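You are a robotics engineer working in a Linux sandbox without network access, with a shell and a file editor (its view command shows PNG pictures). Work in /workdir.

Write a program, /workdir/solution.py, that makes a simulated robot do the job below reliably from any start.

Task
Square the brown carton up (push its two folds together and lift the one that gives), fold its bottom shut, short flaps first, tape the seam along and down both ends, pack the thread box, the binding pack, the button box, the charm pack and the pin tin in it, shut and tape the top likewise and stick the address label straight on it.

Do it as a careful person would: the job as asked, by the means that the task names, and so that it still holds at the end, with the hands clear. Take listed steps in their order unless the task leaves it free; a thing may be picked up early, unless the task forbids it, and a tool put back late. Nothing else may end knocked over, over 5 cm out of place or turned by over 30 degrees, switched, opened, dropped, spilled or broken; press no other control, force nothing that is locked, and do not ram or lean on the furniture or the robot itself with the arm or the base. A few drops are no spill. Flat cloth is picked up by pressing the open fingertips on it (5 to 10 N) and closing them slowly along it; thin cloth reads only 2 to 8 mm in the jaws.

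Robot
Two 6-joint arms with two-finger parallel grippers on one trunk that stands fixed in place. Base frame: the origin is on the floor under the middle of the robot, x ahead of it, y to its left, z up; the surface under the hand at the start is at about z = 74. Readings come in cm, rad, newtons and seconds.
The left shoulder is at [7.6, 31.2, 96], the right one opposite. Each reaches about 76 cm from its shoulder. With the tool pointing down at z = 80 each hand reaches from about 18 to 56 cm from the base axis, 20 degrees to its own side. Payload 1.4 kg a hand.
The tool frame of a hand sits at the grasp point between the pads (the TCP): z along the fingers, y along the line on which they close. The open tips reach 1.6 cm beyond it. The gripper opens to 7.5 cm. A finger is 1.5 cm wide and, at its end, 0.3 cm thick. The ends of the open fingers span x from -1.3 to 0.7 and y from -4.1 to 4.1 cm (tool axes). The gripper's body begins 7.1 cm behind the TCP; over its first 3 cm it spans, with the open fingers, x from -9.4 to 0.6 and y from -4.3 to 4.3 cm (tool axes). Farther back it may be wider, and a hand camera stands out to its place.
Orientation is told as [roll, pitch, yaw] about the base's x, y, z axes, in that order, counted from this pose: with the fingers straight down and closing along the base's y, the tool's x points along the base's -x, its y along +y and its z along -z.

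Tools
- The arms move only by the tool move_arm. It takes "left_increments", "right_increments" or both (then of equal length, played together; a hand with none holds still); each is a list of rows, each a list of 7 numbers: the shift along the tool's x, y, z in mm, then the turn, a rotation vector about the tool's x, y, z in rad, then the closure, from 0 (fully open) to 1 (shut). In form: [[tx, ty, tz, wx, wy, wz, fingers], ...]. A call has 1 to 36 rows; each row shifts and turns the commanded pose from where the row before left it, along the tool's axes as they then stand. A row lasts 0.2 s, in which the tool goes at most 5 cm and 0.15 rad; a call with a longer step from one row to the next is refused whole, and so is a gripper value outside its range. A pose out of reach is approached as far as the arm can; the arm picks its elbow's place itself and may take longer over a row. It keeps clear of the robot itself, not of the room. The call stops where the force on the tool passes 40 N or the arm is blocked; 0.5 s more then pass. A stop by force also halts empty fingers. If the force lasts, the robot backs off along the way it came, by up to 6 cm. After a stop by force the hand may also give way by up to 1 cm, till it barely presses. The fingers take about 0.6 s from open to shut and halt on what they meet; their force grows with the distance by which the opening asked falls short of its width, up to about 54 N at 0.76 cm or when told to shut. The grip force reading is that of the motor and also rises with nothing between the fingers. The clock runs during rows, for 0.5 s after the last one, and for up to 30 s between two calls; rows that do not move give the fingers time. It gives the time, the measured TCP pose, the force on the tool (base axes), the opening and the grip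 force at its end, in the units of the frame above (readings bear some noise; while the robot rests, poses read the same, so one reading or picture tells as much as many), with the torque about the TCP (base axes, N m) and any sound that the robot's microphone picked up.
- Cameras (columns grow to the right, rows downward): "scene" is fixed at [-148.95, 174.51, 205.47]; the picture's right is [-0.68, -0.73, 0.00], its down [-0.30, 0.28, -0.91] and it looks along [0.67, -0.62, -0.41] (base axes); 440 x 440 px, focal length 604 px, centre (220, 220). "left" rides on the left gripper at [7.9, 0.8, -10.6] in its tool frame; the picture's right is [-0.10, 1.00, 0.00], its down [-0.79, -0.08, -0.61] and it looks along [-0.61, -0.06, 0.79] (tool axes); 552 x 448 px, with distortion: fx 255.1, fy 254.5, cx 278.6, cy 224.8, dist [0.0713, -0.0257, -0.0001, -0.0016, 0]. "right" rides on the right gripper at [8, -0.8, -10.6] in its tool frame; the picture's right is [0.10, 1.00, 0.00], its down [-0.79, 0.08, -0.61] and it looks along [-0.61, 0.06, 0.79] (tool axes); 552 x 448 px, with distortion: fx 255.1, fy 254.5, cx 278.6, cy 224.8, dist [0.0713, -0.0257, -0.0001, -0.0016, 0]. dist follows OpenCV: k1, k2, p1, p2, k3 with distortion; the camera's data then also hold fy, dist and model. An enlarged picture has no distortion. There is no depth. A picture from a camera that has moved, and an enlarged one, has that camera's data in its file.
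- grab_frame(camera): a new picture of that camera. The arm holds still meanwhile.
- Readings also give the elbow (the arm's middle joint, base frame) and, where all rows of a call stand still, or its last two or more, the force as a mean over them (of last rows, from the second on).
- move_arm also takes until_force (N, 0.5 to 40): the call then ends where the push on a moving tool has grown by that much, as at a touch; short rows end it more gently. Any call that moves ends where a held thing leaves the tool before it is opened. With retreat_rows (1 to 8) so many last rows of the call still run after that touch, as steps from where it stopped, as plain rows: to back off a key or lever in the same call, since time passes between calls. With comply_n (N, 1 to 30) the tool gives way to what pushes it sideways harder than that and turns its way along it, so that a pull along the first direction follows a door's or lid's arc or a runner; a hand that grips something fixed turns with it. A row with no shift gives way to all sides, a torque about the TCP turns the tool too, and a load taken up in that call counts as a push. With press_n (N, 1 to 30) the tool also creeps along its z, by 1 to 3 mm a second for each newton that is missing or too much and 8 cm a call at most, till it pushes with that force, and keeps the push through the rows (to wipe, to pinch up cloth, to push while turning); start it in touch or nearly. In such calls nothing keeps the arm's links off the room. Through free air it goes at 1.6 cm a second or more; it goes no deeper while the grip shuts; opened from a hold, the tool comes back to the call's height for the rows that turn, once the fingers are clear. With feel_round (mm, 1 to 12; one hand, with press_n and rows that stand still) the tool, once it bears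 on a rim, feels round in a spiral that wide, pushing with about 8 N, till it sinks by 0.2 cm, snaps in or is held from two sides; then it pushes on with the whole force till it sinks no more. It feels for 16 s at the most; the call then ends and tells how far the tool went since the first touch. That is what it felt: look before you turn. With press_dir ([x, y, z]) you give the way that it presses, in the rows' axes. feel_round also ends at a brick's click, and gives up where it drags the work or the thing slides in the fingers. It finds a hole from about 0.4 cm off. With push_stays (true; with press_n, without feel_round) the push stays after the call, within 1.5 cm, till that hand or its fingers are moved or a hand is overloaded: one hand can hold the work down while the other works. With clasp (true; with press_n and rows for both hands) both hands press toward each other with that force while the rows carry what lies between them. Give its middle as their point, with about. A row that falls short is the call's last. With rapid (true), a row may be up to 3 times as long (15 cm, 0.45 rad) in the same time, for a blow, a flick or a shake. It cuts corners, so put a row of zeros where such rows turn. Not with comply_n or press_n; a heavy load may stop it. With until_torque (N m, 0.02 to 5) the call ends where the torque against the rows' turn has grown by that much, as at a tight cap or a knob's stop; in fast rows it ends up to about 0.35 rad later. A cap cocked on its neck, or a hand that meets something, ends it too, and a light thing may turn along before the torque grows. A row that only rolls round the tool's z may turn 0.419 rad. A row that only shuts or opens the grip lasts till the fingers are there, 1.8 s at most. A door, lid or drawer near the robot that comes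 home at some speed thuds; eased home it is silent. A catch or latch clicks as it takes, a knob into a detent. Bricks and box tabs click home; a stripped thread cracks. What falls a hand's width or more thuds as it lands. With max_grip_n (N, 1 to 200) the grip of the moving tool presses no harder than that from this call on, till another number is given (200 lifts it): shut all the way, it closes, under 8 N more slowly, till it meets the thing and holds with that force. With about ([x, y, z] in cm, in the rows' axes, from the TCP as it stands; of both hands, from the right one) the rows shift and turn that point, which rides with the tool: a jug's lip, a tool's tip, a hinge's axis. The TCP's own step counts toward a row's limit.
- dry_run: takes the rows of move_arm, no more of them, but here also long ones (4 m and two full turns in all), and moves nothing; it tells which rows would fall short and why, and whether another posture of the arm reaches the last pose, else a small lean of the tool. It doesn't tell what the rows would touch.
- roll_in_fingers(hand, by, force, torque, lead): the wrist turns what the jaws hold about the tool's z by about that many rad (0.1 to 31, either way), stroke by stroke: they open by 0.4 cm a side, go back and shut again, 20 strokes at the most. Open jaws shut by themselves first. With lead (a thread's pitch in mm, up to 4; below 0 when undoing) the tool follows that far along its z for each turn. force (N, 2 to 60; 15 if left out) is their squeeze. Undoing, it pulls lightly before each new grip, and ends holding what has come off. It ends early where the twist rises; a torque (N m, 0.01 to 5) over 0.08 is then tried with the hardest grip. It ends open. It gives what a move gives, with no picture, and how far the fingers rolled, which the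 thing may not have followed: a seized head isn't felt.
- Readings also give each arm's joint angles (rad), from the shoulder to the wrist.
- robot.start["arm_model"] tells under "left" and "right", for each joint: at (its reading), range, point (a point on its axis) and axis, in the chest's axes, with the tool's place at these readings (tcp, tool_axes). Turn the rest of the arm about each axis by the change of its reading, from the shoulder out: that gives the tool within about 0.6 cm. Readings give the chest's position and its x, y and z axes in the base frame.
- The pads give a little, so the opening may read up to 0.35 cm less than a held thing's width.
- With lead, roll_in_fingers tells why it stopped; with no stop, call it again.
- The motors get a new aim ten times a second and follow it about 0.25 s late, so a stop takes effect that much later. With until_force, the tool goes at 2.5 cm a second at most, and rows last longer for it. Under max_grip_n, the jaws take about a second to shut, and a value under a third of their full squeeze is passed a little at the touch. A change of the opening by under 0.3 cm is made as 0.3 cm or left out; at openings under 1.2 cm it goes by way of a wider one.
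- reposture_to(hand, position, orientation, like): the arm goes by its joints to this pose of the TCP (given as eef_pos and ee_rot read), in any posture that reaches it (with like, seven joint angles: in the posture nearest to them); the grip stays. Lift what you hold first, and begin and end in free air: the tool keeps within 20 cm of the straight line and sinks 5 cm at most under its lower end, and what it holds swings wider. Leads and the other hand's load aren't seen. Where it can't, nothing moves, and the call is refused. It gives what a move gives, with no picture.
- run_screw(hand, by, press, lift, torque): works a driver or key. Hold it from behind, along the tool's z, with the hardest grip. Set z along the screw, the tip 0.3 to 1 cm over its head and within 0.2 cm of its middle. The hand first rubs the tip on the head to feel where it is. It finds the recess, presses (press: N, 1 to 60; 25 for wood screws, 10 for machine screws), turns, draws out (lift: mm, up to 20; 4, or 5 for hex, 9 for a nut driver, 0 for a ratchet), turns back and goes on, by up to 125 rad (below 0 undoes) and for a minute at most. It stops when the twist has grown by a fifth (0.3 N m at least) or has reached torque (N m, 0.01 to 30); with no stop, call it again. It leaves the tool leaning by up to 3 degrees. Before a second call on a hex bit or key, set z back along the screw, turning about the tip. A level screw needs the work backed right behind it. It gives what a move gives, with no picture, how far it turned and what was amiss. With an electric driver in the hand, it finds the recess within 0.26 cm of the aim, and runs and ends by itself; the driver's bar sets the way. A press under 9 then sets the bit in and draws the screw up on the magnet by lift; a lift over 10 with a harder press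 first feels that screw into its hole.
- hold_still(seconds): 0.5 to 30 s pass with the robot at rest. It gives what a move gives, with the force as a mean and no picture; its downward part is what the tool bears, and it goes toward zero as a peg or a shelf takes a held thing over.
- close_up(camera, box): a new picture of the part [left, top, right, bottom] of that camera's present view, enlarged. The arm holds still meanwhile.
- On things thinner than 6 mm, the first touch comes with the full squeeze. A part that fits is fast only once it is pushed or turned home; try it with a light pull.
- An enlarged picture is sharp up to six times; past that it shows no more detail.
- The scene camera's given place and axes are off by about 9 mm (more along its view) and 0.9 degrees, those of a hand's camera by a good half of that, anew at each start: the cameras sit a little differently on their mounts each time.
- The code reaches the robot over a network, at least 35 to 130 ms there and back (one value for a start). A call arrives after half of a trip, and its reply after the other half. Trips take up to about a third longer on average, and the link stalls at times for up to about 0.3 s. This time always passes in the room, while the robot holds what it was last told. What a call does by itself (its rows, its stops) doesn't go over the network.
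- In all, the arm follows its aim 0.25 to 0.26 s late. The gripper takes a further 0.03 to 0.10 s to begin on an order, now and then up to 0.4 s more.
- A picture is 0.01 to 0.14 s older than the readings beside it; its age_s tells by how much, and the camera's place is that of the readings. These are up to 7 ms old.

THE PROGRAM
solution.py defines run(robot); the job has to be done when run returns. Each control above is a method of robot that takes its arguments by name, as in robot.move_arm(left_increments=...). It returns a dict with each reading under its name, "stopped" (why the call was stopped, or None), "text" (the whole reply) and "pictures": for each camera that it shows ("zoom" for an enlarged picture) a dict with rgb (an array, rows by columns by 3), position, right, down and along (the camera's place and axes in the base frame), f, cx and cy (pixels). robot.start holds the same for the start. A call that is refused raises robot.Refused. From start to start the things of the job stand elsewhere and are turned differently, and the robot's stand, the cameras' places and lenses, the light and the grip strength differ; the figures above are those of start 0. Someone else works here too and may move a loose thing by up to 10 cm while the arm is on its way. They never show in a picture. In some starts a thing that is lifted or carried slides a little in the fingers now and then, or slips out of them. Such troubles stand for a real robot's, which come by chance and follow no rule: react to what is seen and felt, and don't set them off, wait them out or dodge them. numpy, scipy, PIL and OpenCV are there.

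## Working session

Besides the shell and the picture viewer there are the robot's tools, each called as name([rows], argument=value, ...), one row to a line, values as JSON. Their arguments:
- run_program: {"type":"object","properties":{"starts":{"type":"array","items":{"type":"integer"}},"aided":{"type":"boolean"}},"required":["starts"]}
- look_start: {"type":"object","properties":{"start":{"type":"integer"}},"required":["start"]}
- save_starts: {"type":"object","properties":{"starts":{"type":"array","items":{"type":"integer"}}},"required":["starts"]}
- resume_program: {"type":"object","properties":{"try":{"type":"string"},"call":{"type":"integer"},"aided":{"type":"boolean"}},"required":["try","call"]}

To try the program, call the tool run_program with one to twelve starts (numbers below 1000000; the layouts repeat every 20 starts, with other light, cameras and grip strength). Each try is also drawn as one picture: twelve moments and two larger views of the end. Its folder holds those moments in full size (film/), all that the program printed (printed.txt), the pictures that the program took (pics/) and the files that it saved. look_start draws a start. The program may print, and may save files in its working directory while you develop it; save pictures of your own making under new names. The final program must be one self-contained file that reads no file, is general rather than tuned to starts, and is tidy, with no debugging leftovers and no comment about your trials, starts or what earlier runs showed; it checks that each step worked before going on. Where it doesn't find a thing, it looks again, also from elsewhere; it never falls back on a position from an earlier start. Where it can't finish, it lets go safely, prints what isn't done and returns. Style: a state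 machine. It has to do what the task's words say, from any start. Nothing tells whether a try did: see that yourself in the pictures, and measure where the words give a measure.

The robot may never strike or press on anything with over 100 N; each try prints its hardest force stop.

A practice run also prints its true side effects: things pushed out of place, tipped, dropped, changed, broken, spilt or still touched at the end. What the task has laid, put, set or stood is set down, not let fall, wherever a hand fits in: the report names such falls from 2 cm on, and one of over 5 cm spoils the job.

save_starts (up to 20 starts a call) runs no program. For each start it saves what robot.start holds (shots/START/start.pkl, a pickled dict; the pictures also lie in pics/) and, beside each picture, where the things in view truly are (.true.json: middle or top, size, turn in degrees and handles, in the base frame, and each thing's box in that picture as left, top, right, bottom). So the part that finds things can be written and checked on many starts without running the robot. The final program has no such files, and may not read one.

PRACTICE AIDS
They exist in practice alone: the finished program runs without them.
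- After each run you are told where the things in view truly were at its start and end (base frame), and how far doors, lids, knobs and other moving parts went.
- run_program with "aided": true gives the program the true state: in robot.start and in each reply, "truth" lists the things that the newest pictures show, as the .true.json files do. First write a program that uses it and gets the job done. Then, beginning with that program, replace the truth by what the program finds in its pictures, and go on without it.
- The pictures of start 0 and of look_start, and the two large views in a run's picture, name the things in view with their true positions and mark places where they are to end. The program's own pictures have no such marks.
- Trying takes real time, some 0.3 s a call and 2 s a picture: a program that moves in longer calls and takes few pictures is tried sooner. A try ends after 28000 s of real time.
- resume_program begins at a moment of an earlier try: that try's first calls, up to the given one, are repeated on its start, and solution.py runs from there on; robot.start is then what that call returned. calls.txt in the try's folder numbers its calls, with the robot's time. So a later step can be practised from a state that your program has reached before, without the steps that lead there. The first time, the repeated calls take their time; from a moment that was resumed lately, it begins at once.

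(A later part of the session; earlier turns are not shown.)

```bash
cd /workdir && cat src/64_pack.py src/90_job.py
```

```text
# ---------------------------------------------------------------- packing

FLOOR = TABLE + 2 * CARD
RELEASE_ROLL = 14.0
BOARD_THICKNESS = 0.6
BOARD = Thing("order board", {"wood": 1.0, "card": 0.3, "white": 0.7, "yellow": 0.5, "red": 0.5, "pink": 0.5, "blue": 0.5,
                              "green": 0.5}, [block(np.eye(4), (20, 26, BOARD_THICKNESS))], TABLE + BOARD_THICKNESS / 2, 2)


class Good(Thing):
    """One of the things to pack."""

    def __init__(self, name, colours, size, turns, slot, ahead, pitch, shove=None):
        shape = [block(np.eye(4), size, sides=max(turns, 4))]
        super().__init__(name, {**colours, "white": 0.75}, shape, TABLE + size[2] / 2, turns)
        self.size = size
        self.slot = slot      # where it is set down: x and y in the carton's frame, and height over its floor
        self.ahead = ahead    # how far from its middle the fingertips take it
        self.pitch = pitch    # the hand's lean, with which it fits between the flaps there
        self.shove = shove    # where its far end is pushed to, to make room

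    def grip(self):
        """The tool's pose in its frame."""
        height = 0.45 * (1 + np.sin(np.radians(self.pitch))) - self.size[2] / 2
        return tool_at((self.ahead, 0, height), hand_axes(0, self.pitch, 0), FINGERTIP)

    def spheres(self):
        half = np.array(self.size) / 2 - 1
        return np.array([(*(half * (a, b, -1)), 1) for a in (-1, 0, 1) for b in (-1, 1)])


GOODS = (Good("thread box", {"blue": 1}, (9.2, 5.0, 3.1), 2, (-0.2, 3.3, 0), 3.6, 16, -2.4),
         Good("binding pack", {"green": 1, "light green": 1}, (9.5, 4.5, 2.0), 2, (0.0, -3.3, 0), 3.8, 16, -2.4),
         Good("button box", {"yellow": 1}, (6.8, 4.2, 2.6), 2, (-7.4, -3.3, 0), -0.9, 34),
         Good("charm pack", {"pink": 1, "red": 0.6, "yellow": 0.5}, (5.6, 5.6, 2.4), 4, (-1.2, -3.0, 2.0), 2.2, 16),
         Good("pin tin", {"red": 1, "pink": 0.8}, (5.4, 5.4, 2.3), 24, (-7.2, 3.1, 0), -0.3, 35))
ENTRY = ((22, 40, -5, 0), (18.5, 34, -5.3, 0), (12.5, 28, -6, 0), (10, 27, -5.9, 0), (7.5, 27, -5.5, 0.3))


def best_grasp(rig, good, frame):
    """The tool pose that takes a thing with most room to spare."""
    hand, options = rig.left, []
    for spin, lean in product(np.arange(good.turns) * 360 / good.turns, (0, 8, -8, 16, -16)):
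        tool = frame @ pose(axes=about(Z, spin) @ about(X, lean)) @ good.grip()
        tool = shifted(tool, 2.4 * abs(np.sin(np.radians(lean))) * Z)
        reach = min(hand.solve(shifted(tool, rise * Z))[1] for rise in (0, 7))
        if reach > 0.03:
            room = rig.clearance(hand, shifted(tool, 0.8 * Z), JAW, skip=(good.name, BOARD.name))
            options.append((min(room, 0.8) + 4 * min(reach, 0.25) - 0.03 * abs(lean) - 0.002 * abs(wrap(heading(tool) - 90)),
                            room, tool))
    if not options or max(options, key=lambda option: option[0])[1] < -0.3:
        raise Trouble("the hand cannot get at the " + good.name)
    return max(options, key=lambda option: option[0])[2]


def take_good(rig, good, tool):
    hand = rig.left
    rig.move({hand: tool}, speed=7, rest=1)
    if hand.miss()[2] < -0.7:
        raise Trouble("a finger landed on the " + good.name)
    rig.grip({hand: 0}, max_grip_n=30)
    note(good.name, hand.opening)
    if abs(hand.opening - good.size[1]) > 0.5:
        raise Trouble("the hand missed the " + good.name)
    del rig.things[good.name]
    hand.hold(good.name, carried(inverse(good.grip()), good.spheres()))
    rig.move({hand: shifted(tool, 6 * Z)}, speed=8)


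def put_good(rig, good, carton):
    """Threads the hand in between the flaps, sets the thing down in its slot, and pushes it on if it has to."""
    hand, frame = rig.left, carton.frame
    floor, roll = FLOOR - frame[2, 3], RELEASE_ROLL * np.sign(good.slot[1])

    def inside(height, pitch, along, aside, opening=None):
        axes = frame[:3, :3] @ about(X, roll * aside) @ hand_axes(180, pitch, 0)
        return touch(frame, (along, aside * good.slot[1], floor + height), axes, opening=opening)

    def behind(height, along, aside=1.0, opening=None):
        pitch = np.interp(along, (-8.2, -7.2, -6.45, -5.2, -3.75), (42, 38, 33, 25, 16))
        return inside(height, pitch, along, aside, opening)

    rise = good.slot[2] + good.size[2] / 2 + good.size[1] / 2 * np.sin(np.radians(RELEASE_ROLL))
    down = frame @ pose((*good.slot[:2], floor + rise), about(X, roll) @ about(Z, 180)) @ good.grip()
    above = shifted(down, (3.6 - good.slot[2]) * Z)
    rig.go({hand: inside(*ENTRY[0])})
    rig.move({hand: [inside(*step) for step in ENTRY[1:]] + [above]}, speed=8, spin=25, rest=1)
    rig.move({hand: down}, speed=5, rest=1)
    note("down", hand.miss(), hand.opening)
    hand.hold(None)
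    rig.grip({hand: good.size[1] + 0.9})
    if good.shove is not None:
        height = good.size[2] - 1.2
        rig.move({hand: [above, behind(height + 2.4, -6, 0.9, 3.5), behind(height + 2.4, -8, 0.9, 2)]}, speed=7)
        rig.move({hand: behind(height, -8)}, speed=5)
        rig.move({hand: [behind(height, along) for along in (-6, good.shove - 1.4)]}, speed=4, rest=1)
        above = shifted(hand.goal, 2.5 * Z)
    rig.move({hand: [above] + [inside(*step, 3.5) for step in ENTRY[::-1]]}, speed=10, spin=25)


# ---------------------------------------------------------------- the job

SURVEY = ((33, 28, 96, 0, 0, 0), (38, 16, 92, -45, 5, 10), (46, 22, 93, -70, 15, -10), (45, 36, 89, -10, 5, -20),
          (36, 42, 88, 50, 15, 10), (30, 32, 90, 60, 25, -20), (34, 46, 92, 10, 0, -10), (42, 48, 90, -20, 10, 0),
          (32, 20, 95, 10, 0, -10))  # of the left hand: place, lean
LOOKS = ((0, 0, 0 * X), (8, 30, 0 * X), (8, -30, -8 * X), (10, 0, 12 * Y), (10, 0, -12 * Y))  # farther, swung, shifted
PARTS = ("square the carton", "shut and tape its bottom", "pack it", "shut and tape its top", "stick the label on",
         "put the gun back")
SQUARING, BOTTOM, PACKING, TOP, LABELLING, TIDYING, FINISHED = range(7)


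class Job:
    """The state machine. Each state is a method that does one step and returns the next state."""

    def __init__(self, robot):
        self.rig = Rig(robot)
        self.part = SQUARING
        self.carton = self.gun_home = None
        self.places = {}               # the frame of each thing, as last seen
        self.goods = list(GOODS)       # those still to be packed
        self.surveyed = []
        self.visits = Counter()

    def run(self):
        state = self.survey
        while state is not None:
            key = self.part, len(self.goods), state.__name__
            self.visits[key] += 1
            note("STATE", *key, self.visits[key])
            if self.visits[key] > (30 if state == self.inspect else 4):
                return self.give_up()
            try:
                state = state()
            except Trouble as trouble:
                print("Trouble in %s: %s." % (state.__name__, trouble))
                state = self.recover if self.carton else self.survey

    def give_up(self):
        print("Not done:", "; ".join(PARTS[self.part:]))

    # ------------------------------------------------------------ looking

    def expect(self, carton):
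        self.carton = carton
        self.rig.things["carton"] = carton.blocks()

    def look_at(self, arm, point, distance, swing=0.0):
        """A picture from above a point."""
        offset = point - arm.base
        yaw = np.degrees(np.arctan2(offset[1], offset[0])) + swing
        for more, aside, pitch in product((0, 5, 10), (0, 25, -25), (5, 20, 35)):
            tool = tool_at(point, hand_axes(yaw + aside, pitch, 0), (1, 0, distance + more))
            if arm.solve(tool)[1] > 0.12 and self.rig.clearance(arm, tool, JAW) > 1.5:
                self.rig.go({arm: Way(tool, JAW)})
                break
        return self.rig.look(arm)

    def find(self, thing, views, centre=(0, 0), reach=np.inf):
        """Notes where a thing lies, if the views show it."""
        frame = thing.find(views, centre, reach, ground=BOARD_THICKNESS if thing in GOODS else 0.0)
        if frame is not None and thing in GOODS and hidden(frame[:3, 3], frame[None, :3, 3] - 9 * Z,
                                                           self.rig.things[BOARD.name]).sum() == 0:
            frame = thing.find(views, frame[:3, 3], 2)
        if frame is not None:
            self.put(thing, frame)
        return frame is not None

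    def put(self, thing, frame):
        if thing is LABEL and frame[0, 0] < 0:
            frame = frame @ pose(axes=about(Z, 180))
        self.places[thing.name] = frame
        self.rig.things[thing.name] = {GUN.name: gun_blocks, LABEL.name: feeder_blocks}.get(thing.name, thing.blocks)(frame)

    def seek(self, thing, arm, distance=15):
        """Looks for a thing where it was, then from higher up and from elsewhere; returns its frame."""
        point, views = self.places[thing.name][:3, 3], []
        for more, swing, shift in LOOKS:
            views.append(self.look_at(arm, point + shift, distance + more, swing))
            if self.find(thing, views[-1:], point, 14) or len(views) > 2 and self.find(thing, views):
                return self.places[thing.name]
        raise Trouble("the %s is nowhere to be seen" % thing.name)

    # ------------------------------------------------------------ states

    def survey(self):
        rig, views = self.rig, []
        shift = np.array([0, 0, 1.5]) * (self.visits[SQUARING, len(GOODS), "survey"] - 1)
        for x, y, z, yaw, pitch, roll in SURVEY:
            rig.move({arm: pose((x, y if arm.side > 0 else -8 - y, z) + shift, hand_axes(yaw * arm.side, pitch, roll * arm.side))
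                      for arm in rig.arms}, speed=22, spin=40)
            views += [rig.look(arm) for arm in rig.arms]
        self.surveyed += views
        settled = rig.calibration.settle(self.surveyed)
        for arm in rig.arms:
            arm.goal = arm.now()
        if not settled:
            raise Trouble("the mat's grid does not show clearly")
        carton, (_, share) = fit_carton(Sight(views, BROWN), Carton(FLAT_PLACE, True, FLAT_SHEAR), 14, 48)
        if share < 0.7 or not all(self.find(thing, views) for thing in (GUN, LABEL, BOARD)):
            raise Trouble("not all things show")
        if not all(self.find(good, views, self.places[BOARD.name][:3, 3], 19) or self.find(good, views) for good in GOODS):
            raise Trouble("not all goods show")
        self.expect(carton)
        self.gun_home = self.places[GUN.name]
        return self.park_gun

    def park_gun(self):
        take_gun(self.rig, self.seek(GUN, self.rig.right), FOREHAND)
        lay_gun(self.rig, GUN_PARK, FOREHAND)
        self.put(GUN, GUN_PARK)
        return self.inspect

    def inspect(self):
        """Looks at the carton and picks the step that it needs next."""
        rig, carton = self.rig, self.carton
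        height = TABLE + (32 if carton.depth > 10 and not carton.lying else 27)
        rig.go({arm: Way(pose((33, carton.place[1] + 15.5 * arm.side, height), hand_axes(-52 * arm.side, 25, 0)), JAW)
                for arm in rig.arms})
        carton, (_, share) = fit_carton(Sight([rig.look(arm) for arm in rig.arms], BROWN), carton, 12, 32)
        if share < 0.6:
            raise Trouble("the carton does not look as it should")
        self.expect(carton)
        if carton.lying:
            if self.part == SQUARING and carton.shear > 60 and not carton.near(FLAT_PLACE, 1.5, 4):
                return self.align
            if carton.shear > 12 and self.part <= BOTTOM:
                return self.square
            self.part = max(self.part, BOTTOM)
            return self.stand
        if self.part == PACKING:
            if carton.depth > 10:
                return self.turn_over
            return self.pack if carton.near(PACKING_PLACE, 1.3, 5) else self.move_carton
        if self.part == LABELLING:
            return self.stick_label if carton.near(LABEL_PLACE, 2.5, 8) else self.align
        if self.part == TIDYING:
            return self.return_gun
        if not carton.near(self.station(), *((1.1, 2.8) if max(carton.flaps[2:]) < 15 else (1.7, 3.8))):
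            return self.move_carton
        if self.shorts_open():
            return self.fold_short
        return self.fold_long if min(carton.flaps[2:]) < 38 else self.tape

    def shorts_open(self):
        return min(self.carton.flaps[:2]) < 79 and max(self.carton.flaps[2:]) < 15

    def station(self):
        """Where the standing carton has to be for its next step."""
        if self.part == PACKING:
            return PACKING_PLACE
        return SHORTS_PLACE if self.part == BOTTOM and self.shorts_open() else TAPING_PLACE

    def recover(self):
        rig = self.rig
        for arm in rig.arms:
            if arm.holding and arm.opening < 1:
                self.places[arm.holding] = flat_pose(*arm.now()[:2, 3], TABLE + 2, 0)
                arm.hold(None)
            if not arm.holding:
                rig.back_off(arm)
        if any(arm.holding for arm in rig.arms):
            return self.give_up()
        return self.inspect

    def align(self):
        self.expect(drag(self.rig, self.carton, FLAT_PLACE if self.carton.lying else LABEL_PLACE))
        return self.inspect

    def square(self):
        self.expect(square_up(self.rig, self.carton))
        return self.inspect

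    def stand(self):
        self.expect(stand_up(self.rig, self.carton, self.station()))
        return self.inspect

    def move_carton(self):
        self.expect((shift if max(self.carton.flaps[2:]) < 15 else drag)(self.rig, self.carton, self.station()))
        return self.inspect

    def fold_short(self):
        self.expect(fold_short_flaps(self.rig, self.carton))
        return self.inspect

    def fold_long(self):
        for arm, flap in zip(self.rig.arms, (3, 2)):
            if self.carton.flaps[flap] < 38:
                self.expect(fold_long_flap(self.rig, self.carton, arm))
        return self.inspect

    def tape(self):
        rig = self.rig
        take_gun(rig, self.seek(GUN, rig.right), BACKHAND)
        taping = Taping(rig, self.carton)
        taping.shut_flaps()
        self.expect(self.carton.but(flaps=SHUT))
        taping.far_half()
        taping.near_half()
        taping.cut()
        rig.go({rig.left: rest_pose(rig.left)})
        lay_gun(rig, GUN_PARK, BACKHAND)
        self.put(GUN, GUN_PARK)
        self.part += 1
        return self.inspect

    def turn_over(self):
        self.expect(lay_over(self.rig, self.carton))
        return self.inspect

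    def pack(self):
        rig, hand = self.rig, self.rig.left
        good = self.goods[0]
        rig.go({rig.right: rest_pose(rig.right)})
        view = self.look_at(hand, np.mean([self.places[other.name][:3, 3] for other in self.goods], 0), 24)
        for other in self.goods:
            self.find(other, [view], self.places[other.name][:3, 3], 12)
        for _ in range(4):
            known = self.places[good.name]
            rig.go({hand: Way(shifted(best_grasp(rig, good, known), 7 * Z), JAW)})
            if not self.find(good, [rig.look(hand)], known[:3, 3], 12):
                self.seek(good, hand)
            elif gap(known, self.places[good.name])[0] < 1.0:
                break
        tool = best_grasp(rig, good, self.places[good.name])
        rig.go({hand: Way(shifted(tool, 5 * Z), JAW)})
        take_good(rig, good, tool)
        put_good(rig, good, self.carton)
        self.goods.remove(good)
        if self.goods:
            return self.pack
        self.part = TOP
        return self.inspect

    def stick_label(self):
        rig = self.rig
        rig.go({rig.left: rest_pose(rig.left)})
        swing = take_label(rig, self.seek(LABEL, rig.right, 13))
        frame = self.carton.frame @ LABEL_ON_CARTON
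        lay_label(rig, frame, swing)
        press_label(rig, frame)
        self.part = TIDYING
        return self.inspect

    def return_gun(self):
        take_gun(self.rig, self.seek(GUN, self.rig.right), FOREHAND)
        lay_gun(self.rig, self.gun_home, FOREHAND)
        self.rig.go({arm: Way(rest_pose(arm), JAW) for arm in self.rig.arms})
        self.part = FINISHED
        return None


def run(robot):
    Job(robot).run()
```

```bash
cd /workdir && cat tools/b.sh tools/build.py tools/sum.sh tools/lib.py tools/sub.py tools/kv.py; cat exp/dev.py exp/truth.py exp/e33.py exp/p4.py; ls; ls runs 2>/dev/null | tail -20
```

```text
#!/bin/bash
cd /workdir && python3 tools/build.py "$@" && python3 tools/dry.py > /tmp/dry.txt 2>&1; grep WARN /tmp/dry.txt | cut -c1-200 | tail -${N:-12}; grep -v WARN /tmp/dry.txt | grep -vE '^ +[~^]+$' | grep -E -A1 'in run|^Trouble|Error|dry ok' | cut -c1-220 | tail -5
import sys,glob,re,os,base64,zlib
src=''.join(open(f).read() for f in sorted(glob.glob('/workdir/src/*.py')))
extra=sys.argv[1:]
if extra: src+=''.join(open(f).read() for f in ['/workdir/exp/dev.py']+extra)
else: src=re.sub(r'(?m)^ *note\(.*\n','',src)
src=src.rstrip()+'\n'
if os.environ.get('CP'):
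    run,n=os.environ['CP'].split(':'); f=glob.glob(f'/workdir/runs/{run}*/cp/{n}.pkl')[0]
    src+='\nSTATE=%r\n'%base64.b64encode(zlib.compress(open(f,'rb').read()))
compile(src,'solution.py','exec')
open('/workdir/solution.py','w').write(src)
#!/bin/bash
# summary of runs: sum.sh 063
for D in /workdir/runs/$1_start*; do echo "== ${D##*_}: $(grep settle $D/log.txt | awk '{printf "%s ",$4}') $(grep STATE $D/log.txt | grep -v inspect | awk '{printf "%s ",$5}' | sed 's/fold_//g; s/_carton//g; s/_gun//g; s/stick_//; s/survey park //; s/pack pack pack pack pack/PACK5/')"
grep -E 'Trouble|STOPPED|short by|no way|Traceback|Not done| label \(' $D/log.txt | cut -c1-${W:-200}; done
import glob,pickle,sys,os,time,json
for _f in sorted(glob.glob('/workdir/src/*.py')): exec(compile(open(_f).read(),_f,'exec'))
np.set_printoptions(precision=2,suppress=True,linewidth=220)
def start(s): return pickle.load(open(f'/workdir/shots/{s}/start.pkl','rb'))
def loadview(f):
    v=View.__new__(View); v.__dict__.update(pickle.load(open(f,'rb'))); return v
def ortho(v,x0,x1,y0,y1,z,res=30,grid=1):
    xs=np.arange(x0,x1,1/res); ys=np.arange(y1,y0,-1/res); P=np.stack([*np.meshgrid(xs,ys),np.full((len(ys),len(xs)),z)],-1)
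    uv=v.project(P).astype(np.float32); im=cv2.remap(v.rgb,uv[...,0],uv[...,1],cv2.INTER_CUBIC)[...,::-1].copy()
    for x in np.arange(np.ceil(x0),x1,grid):
        cv2.putText(im,'%g'%x,(int((x-x0)*res)-8,12),0,.35,(0,255,255))
        for y in np.arange(np.ceil(y0),y1,grid): cv2.circle(im,(int(round((x-x0)*res)),int(round((y1-y)*res))),1,(0,255,255),-1)
    for y in np.arange(np.ceil(y0),y1,grid): cv2.putText(im,'%g'%y,(0,int((y1-y)*res)+4),0,.35,(0,255,255))
    return im
def lastrun(): return max(glob.glob('/workdir/runs/*/'),key=os.path.getmtime)
def probe(arm,tool,op=0,blocks=()):
    q,m=arm.solve(tool); S=body(arm,tool,op)
    return f'{arm.name[0]} q{q} m{m:.2f}'+('' if S is None else f' furn {distance_to_blocks(S,FURNITURE):.1f}'+''.join(f' {distance_to_blocks(S,b):.1f}' for b in blocks))
def plane(v,F,u0,u1,w0,w1,res=30,axes=(0,1),off=0):
    us=np.arange(u0,u1,1/res); ws=np.arange(w1,w0,-1/res); U,W=np.meshgrid(us,ws); P=np.full(U.shape+(3,),float(off)); P[...,axes[0]]=U; P[...,axes[1]]=W
    uv=v.project(apply(F,P)).astype(np.float32); im=cv2.remap(v.rgb,uv[...,0],uv[...,1],cv2.INTER_CUBIC)[...,::-1].copy()
    for x in np.arange(np.ceil(u0),u1):
        cv2.putText(im,'%g'%x,(int((x-u0)*res)-8,12),0,.35,(0,255,255))
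        for y in np.arange(np.ceil(w0),w1): cv2.circle(im,(int(round((x-u0)*res)),int(round((w1-y)*res))),1,(255,255,0),-1)
    for y in np.arange(np.ceil(w0),w1): cv2.putText(im,'%g'%y,(0,int((w1-y)*res)+4),0,.35,(0,255,255))
    return im
def kept(f,arms=None):
    d=pickle.load(open(f,'rb')); out=[]
    for e in d['views']:
        v=View.__new__(View); v.__dict__.update(e); v.rgb=cv2.imdecode(v.png,1)
        if arms:
            v.arm=arms[0 if v.side>0 else 1]
            if hasattr(v.arm,'cal'): v.arm.cal.refresh(v)
        out.append(v)
    d['views']=out; return d
def arms_of(run):
    st=pickle.load(open(min(glob.glob(run+'/cp/*.pkl'),key=lambda f:int(os.path.basename(f)[:-4])),'rb')); A=[]
    for d in st['arms']: a=Arm.__new__(Arm); a.__dict__.update(d); A.append(a)
    return A,st['mat']

def fresh_survey(run):
    f=sorted(glob.glob(run+'/k/*survey.pkl'))
    if f: d=pickle.load(open(f[-1],'rb')); A=[]; mat=d['mat']; [A.append(Arm.__new__(Arm)) or A[-1].__dict__.update(x) for x in d['arms']]
    else: A,mat=arms_of(run); f=sorted(glob.glob(run+'/k/*carton.pkl'))[:1]
    for a in A: a.adjust(np.zeros(18))
    cal=Calibration(A); cal.mat=np.array([mat[0],0,0]); return A,cal,kept(f[-1],A)['views']
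def run_arms(run,fresh=False):
    """arms with a calibration made anew from the survey (cached)"""
    f=run+'/cal.pkl'; A,cal,V=fresh_survey(run)
    if os.path.exists(f) and not fresh:
        E,C,cal.mat=pickle.load(open(f,'rb')); cal.settled=True
        for a,e,c in zip(A,E,C): a.adjust(e); a.mat_colour=c
    else:
        if not cal.settle(V): print('NOT SETTLED',run)
        pickle.dump(([a.errors for a in A],[a.mat_colour for a in A],cal.mat),open(f,'wb'))
    for a in A: a.cal=cal
    return A
def draw(v,blocks,sc=1,col=(0,0,255)):
    im=cv2.resize(v.rgb[...,::-1],None,fx=sc,fy=sc,interpolation=cv2.INTER_CUBIC); P=contour(v,blocks)[0]
    for p in (v.project(outline(blocks)[P])+.5)*sc: cv2.circle(im,(int(p[0]),int(p[1])),1,col,-1)
    return im
def sheet(ims,cols,f='/workdir/v/a.png'):
    ims=list(ims); ims+=[ims[0]*0]*(-len(ims)%cols); cv2.imwrite(f,np.vstack([np.hstack(ims[i:i+cols]) for i in range(0,len(ims),cols)]))

def carton_of(d): c=Carton.__new__(Carton); c.__dict__.update(d); return c
def tell(c): return '%s %s sh %.0f fl %s'%('L' if c.lying else 'S',c.place.round(1),c.shear,c.flaps.round())

def note(*a): SAID[:]=a
SAID=[]
THINGS={t.name:t for t in (GUN,LABEL,BOARD,*GOODS)}
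def sub(p, *pairs):
    s=open(p).read()
    for a,b in pairs:
        assert s.count(a)==1,(p,a,s.count(a))
        s=s.replace(a,b)
    open(p,'w').write(s)
def swap(p, a, b, new):
    s=open(p).read(); i=s.index(a); j=s.index(b,i) if b else len(s); open(p,'w').write(s[:i]+new+s[j:])
# kv.py cols scale files[:index] -> v/a.png
exec(open('/workdir/tools/lib.py').read())
cols,sc=int(sys.argv[1]),float(sys.argv[2]); ims=[]
for a in sys.argv[3:]:
    f,_,i=a.partition(':'); V=kept(f)['views']
    for k,v in enumerate(V):
        if i and str(k) not in i.split(','): continue
        im=cv2.resize(v.rgb[:380,:,::-1],None,fx=sc,fy=sc,interpolation=cv2.INTER_AREA); cv2.putText(im,'%s %s:%d'%(f.split('/')[-3][4:],os.path.basename(f)[:-4],k),(2,10),0,.38,(0,255,255)); ims.append(im)
ims+=[ims[0]*0]*(-len(ims)%cols)
cv2.imwrite('/workdir/v/a.png',np.vstack([np.hstack(ims[i:i+cols]) for i in range(0,len(ims),cols)]))


# ======== dev helpers
import builtins, pickle, os, time
np.set_printoptions(precision=2, suppress=True, linewidth=220)
STATES = "recover park_gun inspect align square stand move_carton fold_short fold_long tape turn_over pack stick_label return_gun".split()
DRY = globals().get('DRY', False); DEV = {'shot': 0, 'truth': {}, 'rig': None}
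def fmt(a):
    if isinstance(a, (float, np.floating)): return '%.2f' % a
    if isinstance(a, (tuple, list, np.ndarray)) and len(a) and all(isinstance(x, (int, float, np.number)) for x in a): return '(' + ' '.join('%.4g' % round(float(x), 2) for x in a) + ')'
    return str(a)
def note(*a):
    r = DEV['rig'] and DEV['rig'].robot
    with open('log.txt', 'a') as f: builtins.print(*(['%d' % r.n] if r else []), *map(fmt, a), file=f)
def print(*a): note('PRINT', *a); builtins.print(*a)
class Spy:
    def __init__(s, robot): s._r = robot; s.start = robot.start; s.Refused = robot.Refused; s.n = 0; s.last = robot.start
    def __getattr__(s, name):
        f = getattr(s._r, name)
        def call(**k):
            s.n += 1; r = f(**k)
            if r.get('stopped'): note('   STOPPED', r['stopped'], '|', ' / '.join(l for l in r['text'].split('\n') if not l.startswith(('left_', 'right_', 'chest', 'time')))[:600])
            if r.get('truth') and r.get('pictures'): s.truth = {t['name']: t for t in r['truth']}; DEV['truth'].update(s.truth)
            if 'time_s' in r: s.last = r
            for line in r['text'].split('\n'):
                if line != 'heard: rip' and any(w in line for w in ('sound', 'heard', 'short', 'stopped', 'left the', 'slid', 'reach')): note('   !', line[:250])
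            return r
        return call
_rig_init = Rig.__init__
def rig_init(self, robot):
    _rig_init(self, Spy(robot)); DEV['rig'] = self; DEV['scene'] = robot.start['pictures']['scene']
    DEV['truth'].update({t['name']: t for t in robot.start.get('truth') or []})
Rig.__init__ = rig_init
_look = Rig.look
def look(self, arm):
    if DRY: return None
    self.robot.truth = {}; v = _look(self, arm); v.truth = self.robot.truth; v.call = self.robot.n; v.tool = arm.now(); return v
Rig.look = look
def keep(kind, views, **more):
    if DRY: return
    os.makedirs('k', exist_ok=True); out = []
    for v in views:
        d = {k: x for k, x in v.__dict__.items() if k not in ('arm', 'rgb') and not k.startswith('_') and k not in ('tones', 'clear')}; d['side'] = v.arm.side; d['png'] = cv2.imencode('.png', v.rgb)[1]; out.append(d)
    pickle.dump(dict(views=out, **more), open('k/%03d_%s.pkl' % (DEV['rig'].robot.n, kind), 'wb'))
def shot(tag, centre=(42, -9, 84), size=24):
    if DRY: return
    v = View(DEV['scene']); c = np.array(centre, float); uv = v.project(c); h = min(220, max(37, v.focal[0] * size / np.linalg.norm(c - v.eye))); uv = np.clip(uv, h, 440 - h)
    r = DEV['rig'].robot.close_up(camera='scene', box=[int(uv[0] - h), int(uv[1] - h), int(uv[0] + h), int(uv[1] + h)])
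    os.makedirs('s', exist_ok=True); cv2.imwrite('s/%03d_%s.png' % (DEV['rig'].robot.n, tag), r['pictures']['zoom']['rgb'][..., ::-1])
def seen(views):
    T = {}
    for v in views: T.update(getattr(v, 'truth', None) or {})
    return T
def true_carton(T, guess):
    """(Carton, residual) that fits the truth's plates, in the symmetry nearest to the guess"""
    P = {n[13:] or 'front wall': t for n, t in T.items() if n.startswith('brown carton') and 'inside' not in n}
    if len(P) < 3: return None, 99
    best = None; wall = next((t['now'] if 'back' not in n else 180 - t['now'] for n, t in P.items() if n.endswith('wall') and 'now' in t), 90 - abs(guess.shear))
    for names, sign in ((('left', 'right', 'front', 'back'), 1), (('right', 'left', 'back', 'front'), 1), (('right', 'left', 'front', 'back'), -1), (('left', 'right', 'back', 'front'), -1)):
        ends = ('bottom', 'top')[::sign]; fl = [[P.get('%s %s flap' % (n, e), {}).get('now', g) for n, g in zip(names, gs)] for e, gs in zip(ends, (guess.flaps, guess.under))]
        keys = ['%s wall' % n for n in names] + ['%s %s flap' % (n, e) for e in ends for n in names]; idx = [i for i, k in enumerate(keys) if k in P]; C = np.array([P[keys[i]]['centre'] for i in idx])
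        for lying in (guess.lying, not guess.lying):
            make = lambda p: Carton(p, lying, sign * (90 - wall), *fl)
            B = np.array([b[0][:3, 3] for b in make((0, 0, 0)).blocks()])[idx]; b, c = B - B.mean(0), C - C.mean(0)
            a = np.degrees(np.arctan2(np.sum(b[:, 0] * c[:, 1] - b[:, 1] * c[:, 0]), np.sum(b[:, :2] * c[:, :2]))); t = C.mean(0) - about(Z, a) @ B.mean(0)
            res = np.abs(B @ about(Z, a).T + (t[0], t[1], 0) - C).max(); a = guess.place[2] + wrap(a - guess.place[2])
            cost = res + abs(a - guess.place[2]) / 100 + np.abs(np.array(fl[1]) - guess.under).max() / 100
            if best is None or cost < best[0]: best = (cost, make((t[0], t[1], a)), res)
    return best[1], best[2]
def tell(c): return '%s %s sh %.0f fl %s un %s' % ('lying' if c.lying else 'stands', fmt(c.place), c.shear, fmt(c.flaps.round()), fmt(c.under.round()))
def true_flat(t, guess, turns=1, offset=0):
    a = t['yaw'] + offset
    if guess is not None: a = heading(guess) + wrap(a - heading(guess), 360 / turns)
    return flat_pose(*t['centre'], a)
_travel = Rig.travel
def travel_dev(self, arm, way, speed):
    t0 = time.process_time(); ok = _travel(self, arm, way, speed); dt = time.process_time() - t0
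    if not ok:
        def parts(tool):
            tool = arm.eased(tool, way.point); S = body(arm, tool, arm.opening)
            if S is None: return 'unreachable'
            o = self.other(arm); B = body(o, o.eased(o.goal, o.point), o.opening)
            D = {k: round(float(distance_to_blocks(S, b)), 1) for k, b in {**self.things, 'room': FURNITURE}.items()}
            return {k: d for k, d in D.items() if d < 3}, B is not None and round(float(distance_between(S, B)), 1)
        note('   no way', arm.name, '%.1fs' % dt, 'from', parts(arm.goal), 'to', parts(way.tool))
    return ok
Rig.travel = travel_dev
def checkpoint(job):
    rig = job.rig; st = dict(arms=[a.__dict__ for a in rig.arms], things={k: [tuple(b) for b in v] for k, v in rig.things.items()}, mat=rig.calibration.mat, scene=DEV['scene'] | {'rgb': np.zeros((440, 440, 3), np.uint8)}, n=rig.robot.n, truth=DEV['truth'], off=DEV.get('off'),
        job={k: (v.__dict__ if isinstance(v, Carton) else [GOODS.index(g) for g in v] if k == 'goods' else v) for k, v in job.__dict__.items() if k not in ('rig', 'surveyed')})
    os.makedirs('cp', exist_ok=True); data = pickle.dumps(st); assert b'__main__' not in data; open('cp/%d.pkl' % rig.robot.n, 'wb').write(data)
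def resume(robot):
    import base64, zlib
    st = pickle.loads(zlib.decompress(base64.b64decode(STATE))); rig = Rig.__new__(Rig); rig.robot = Spy(robot); rig.robot.n = st['n']; DEV.update(truth=st['truth'], off=st['off'], rig=rig, scene=st['scene'])
    rig.left, rig.right = rig.arms = Arm.__new__(Arm), Arm.__new__(Arm)
    for a, d in zip(rig.arms, st['arms']): a.__dict__.update(d)
    rig.calibration = Calibration(rig.arms); rig.calibration.mat = st['mat']; rig.calibration.settled = True; rig.things = {k: [Block(*b) for b in v] for k, v in st['things'].items()}; rig.random = np.random.default_rng(0)
    if DRY: robot.cmd = {a.name: a.command for a in rig.arms}; robot.op = {a.name: a.opening for a in rig.arms}
    job = Job.__new__(Job); job.__dict__.update(st['job']); job.rig = rig; DEV['job'] = job; job.goods = [GOODS[i] for i in job.goods]
    for k, v in st['job'].items():
        if isinstance(v, dict) and 'lying' in v: c = Carton.__new__(Carton); c.__dict__.update(v); setattr(job, k, c)
    return job
def wrap_state(name):
    f = getattr(Job, name)
    def state(self):
        if name != 'survey': checkpoint(self)
        return f(self)
    state.__name__ = name; setattr(Job, name, state)
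for _n in STATES: wrap_state(_n)
_settle = Calibration.settle
def settle(self, views):
    keep('survey', views, arms=[a.__dict__ for a in self.arms], mat=self.mat); ok = _settle(self, views)
    note('settle', ok, ''.join('-' if v.grid is None else 'x' if np.abs(self.miss(v) / self.NOISE).max() > 4 else 'o' for v in views)); return ok
Calibration.settle = settle
_run = run
def run(robot):
    try: _run(robot)
    except Exception:
        import traceback; note(traceback.format_exc()); builtins.print('Error:', traceback.format_exc()[-300:])
TRUE = {'tape gun': 'red tape gun'}
DEV['off'] = np.zeros(3)
_fit_carton = fit_carton
def fit_carton(sight, guess, reach, turn_by):
    if DRY: return (guess.but(place=DEV.get('place', guess.place)) if len(sight) > 2 else guess), (99, 1.0)
    c, q = _fit_carton(sight, guess, reach, turn_by); t, res = true_carton(seen(sight.views), guess)
    keep('carton', sight.views, guess=guess.__dict__, true=t and t.__dict__, res=res, found=c.__dict__)
    if t and len(sight.views) > 6: DEV['off'] = np.r_[(c.place - t.place)[:2], 0]; note('frame off', DEV['off'])
    note('carton', tell(c), 'q', q, *(('| err', c.place - t.place - DEV['off'], 'sh %.0f' % (c.shear - t.shear), (c.flaps - t.flaps).round(), 'res', res) if t else ()))
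    return c, q
if DRY: Sight = lambda views, *a: views
_find = Thing.find
def find(self, views, centre=(0, 0), reach=np.inf, screens=(), ground=0.0):
    name = TRUE.get(self.name, self.name)
    if DRY: return true_flat(DEV['truth'][name], None, 1, 90 * (self is LABEL)) if len(views) > 2 else DEV['job'].places[self.name]
    global note; keepnote = note; said = []; note = lambda *a: said.extend(a)
    try: f = _find(self, views, centre, reach, screens, ground)
    finally: note = keepnote
    t = seen(views).get(name); e = None if f is None or not t else np.r_[f[:3, 3] - t['centre'] - DEV['off'], wrap(heading(f) - t['yaw'] - 90 * (self is LABEL), 360 / self.turns) * (self.turns < 9)]
    odd = f is None or e is None or np.abs(e / (.35, .35, .2, 2.5)).max() > 1
    if len(views) < 6 and (odd or self in (GUN, LABEL)): keep('find', views, name=self.name, centre=centre, reach=reach, ground=ground)
    if odd or self in (GUN, LABEL): note(*said, 'NONE' if f is None else '', 'err', e, *(('true', t['centre'], t['yaw'], 'tilt', t['tilt']) if odd and t else ()))
    return f
Thing.find = find
_init = Job.__init__
def init(self, robot): _init(self, robot); DEV['job'] = self
Job.__init__ = init
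def spy_on(tag, arm, name, own):
    """look and log where a held thing is in the hand"""
    if DRY: return
    v = DEV['rig'].look(arm); t = v.truth.get(name); keep(tag, [v], name=name, own=own)
    if t: F = arm.now() @ own; note('   held', tag, name, 'off', F[:3, :3].T @ (np.array(t['centre']) + DEV['off'] - F[:3, 3]), 'tilt', t['tilt'], 'yaw', wrap(t['yaw'] - heading(F), 90), arm.opening)
_take_good = take_good
def take_good(rig, good, tool): _take_good(rig, good, tool); spy_on('lifted', rig.left, good.name, inverse(good.grip()))
_put_good = put_good
def put_good(rig, good, carton):
    go0 = rig.go
    def go(*a, **k): go0(*a, **k); spy_on('entry', rig.left, good.name, inverse(good.grip()))
    rig.go = go
    try: _put_good(rig, good, carton)
    finally: del rig.go
    if DRY: return
    v = rig.look(rig.left); keep('inside', [v], carton=carton.__dict__, name=good.name); c, res = true_carton(v.truth, carton); K = (c if res < 1 else carton).frame
    note('   inside', *[g.name.split()[0] + fmt(np.r_[apply(inverse(K), t['centre']), wrap(t['yaw'] - heading(K), 180), t['tilt']].round(1)) for g in GOODS for t in [v.truth.get(g.name)] if t and t['centre'][1] < 4], 'moved', K[:3, 3] + DEV['off'] - carton.frame[:3, 3])
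_take_gun = take_gun
def take_gun(rig, frame, grip): _take_gun(rig, frame, grip); spy_on('gunup', rig.right, 'red tape gun', inverse(grip))
_lay_gun = lay_gun
def lay_gun(rig, frame, grip):
    go0 = rig.go
    def go(*a, **k): go0(*a, **k); spy_on('gundown', rig.right, 'red tape gun', inverse(grip))
    rig.go = go
    try: _lay_gun(rig, frame, grip)
    finally: del rig.go
_press_label = press_label
def press_label(rig, frame):
    _press_label(rig, frame)
    if DRY: return
    shot('label', frame[:3, 3], 16); t = DEV['truth']['address label']; note('   label', apply(inverse(frame), t['centre'] + DEV['off']), wrap(t['yaw'] + 90 - heading(frame)), t['foot_top_z'])
_roll=Taping.roll
def roll(self,steps,normal=(0,0,0),force=0.0):
    if steps[0][0]<13: return _roll(self,steps,normal,force)
    if force==6: steps=[(self.END,LID-d,40) for d in (3.2,4,4.8,5.6,6.3,7)]
    for s in steps:
        _roll(self,[s],normal,force)
        if s[1]<4 and not DRY:
            v=self.rig.look(self.rig.right); keep('side',[v]); t=v.truth.get('red tape gun'); F=v.tool@inverse(BACKHAND)
            c,res=true_carton(v.truth,DEV['job'].carton)
            if t: note('    gun off',F[:3,:3].T@(t['centre']+DEV['off']-F[:3,3]), c and tell(c),res)
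Taping.roll=roll
def run(robot):
    job=resume(robot)
    try: job.tape()
    except Trouble as t: note(t)
    if DRY: return
    K=job.carton.frame; v=job.look_at(job.rig.left,apply(K,(12,0,2)),14); keep('leg',[v])
exec(open('/workdir/tools/lib.py').read())
run='runs/'+sys.argv[1]; A=arms_of(run)[0]; seen=set()
H={'flat':Carton((40,-12,90),True,88),'s60':Carton((40,-12,90),True,60),'s30':Carton((40,-12,90),True,30),'s0':Carton((40,-12,90),True,0),'tube':Carton((40,-12,120),False),
 'bot':Carton((40,-12,120),False,flaps=SHUT),'lyshut':Carton((40,-12,90),True,under=SHUT),'open':Carton((40,-12,120),False,under=SHUT),'half':Carton((40,-12,120),False,flaps=(88,88,50,50),under=SHUT),'shut':Carton((40,-12,120),False,flaps=SHUT,under=SHUT)}
print(' '*40,list(H))
for f in sorted(glob.glob(run+'/k/*carton.pkl'))[1:]:
    d=kept(f,A); t=carton_of(d['true']); key=(t.lying,t.shear>45,t.flaps[0]>45,t.flaps[2]//30 if t.flaps[2]>10 else 0,t.under[2]>45)
    if key in seen: continue
    seen.add(key); s=Sight(d['views'],BROWN); t0=time.time(); R=[fit_carton(s,h,14,60) for h in H.values()]
    print('%-38s'%(tell(t).replace(str(t.place.round(1)),'')+' %d'%t.under[2]),' '.join('%.2f/%d'%(q[1],q[0]) for c,q in R),'%.0fs'%(time.time()-t0))
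exp
pics
runs
shots
solution.py
src
start0
tools
v
060_start9
061_start0
061_start1
061_start12
061_start2
061_start3
061_start9
062_start0
062_start12
062_start2
062_start9
063_start0
063_start1
063_start12
063_start2
063_start3
063_start4
063_start6
063_start7
064_start12
```

```bash
cd /workdir && tools/b.sh exp/truth.py; tail -3 /tmp/dry.txt
```

```text
WARN [('square', 1913), ('square_up', 1244)] {'left pin tin': 0.1}
WARN [('square', 1913), ('square_up', 1247)] {'left pin tin': 0.1}
WARN [('square', 1913), ('square_up', 1248)] {'left pin tin': 0.1}
WARN [('press_label', 2171), ('press_label', 1739)] {'left eased6': 0.6}
WARN [('press_label', 1741), ('lift_off', 1174)] {'left eased6': 0.6}
dry ok, t=1062
WARN [('press_label', 2171), ('press_label', 1739)] {'left eased6': 0.6}
WARN [('press_label', 1741), ('lift_off', 1174)] {'left eased6': 0.6}
dry ok, t=1062
```

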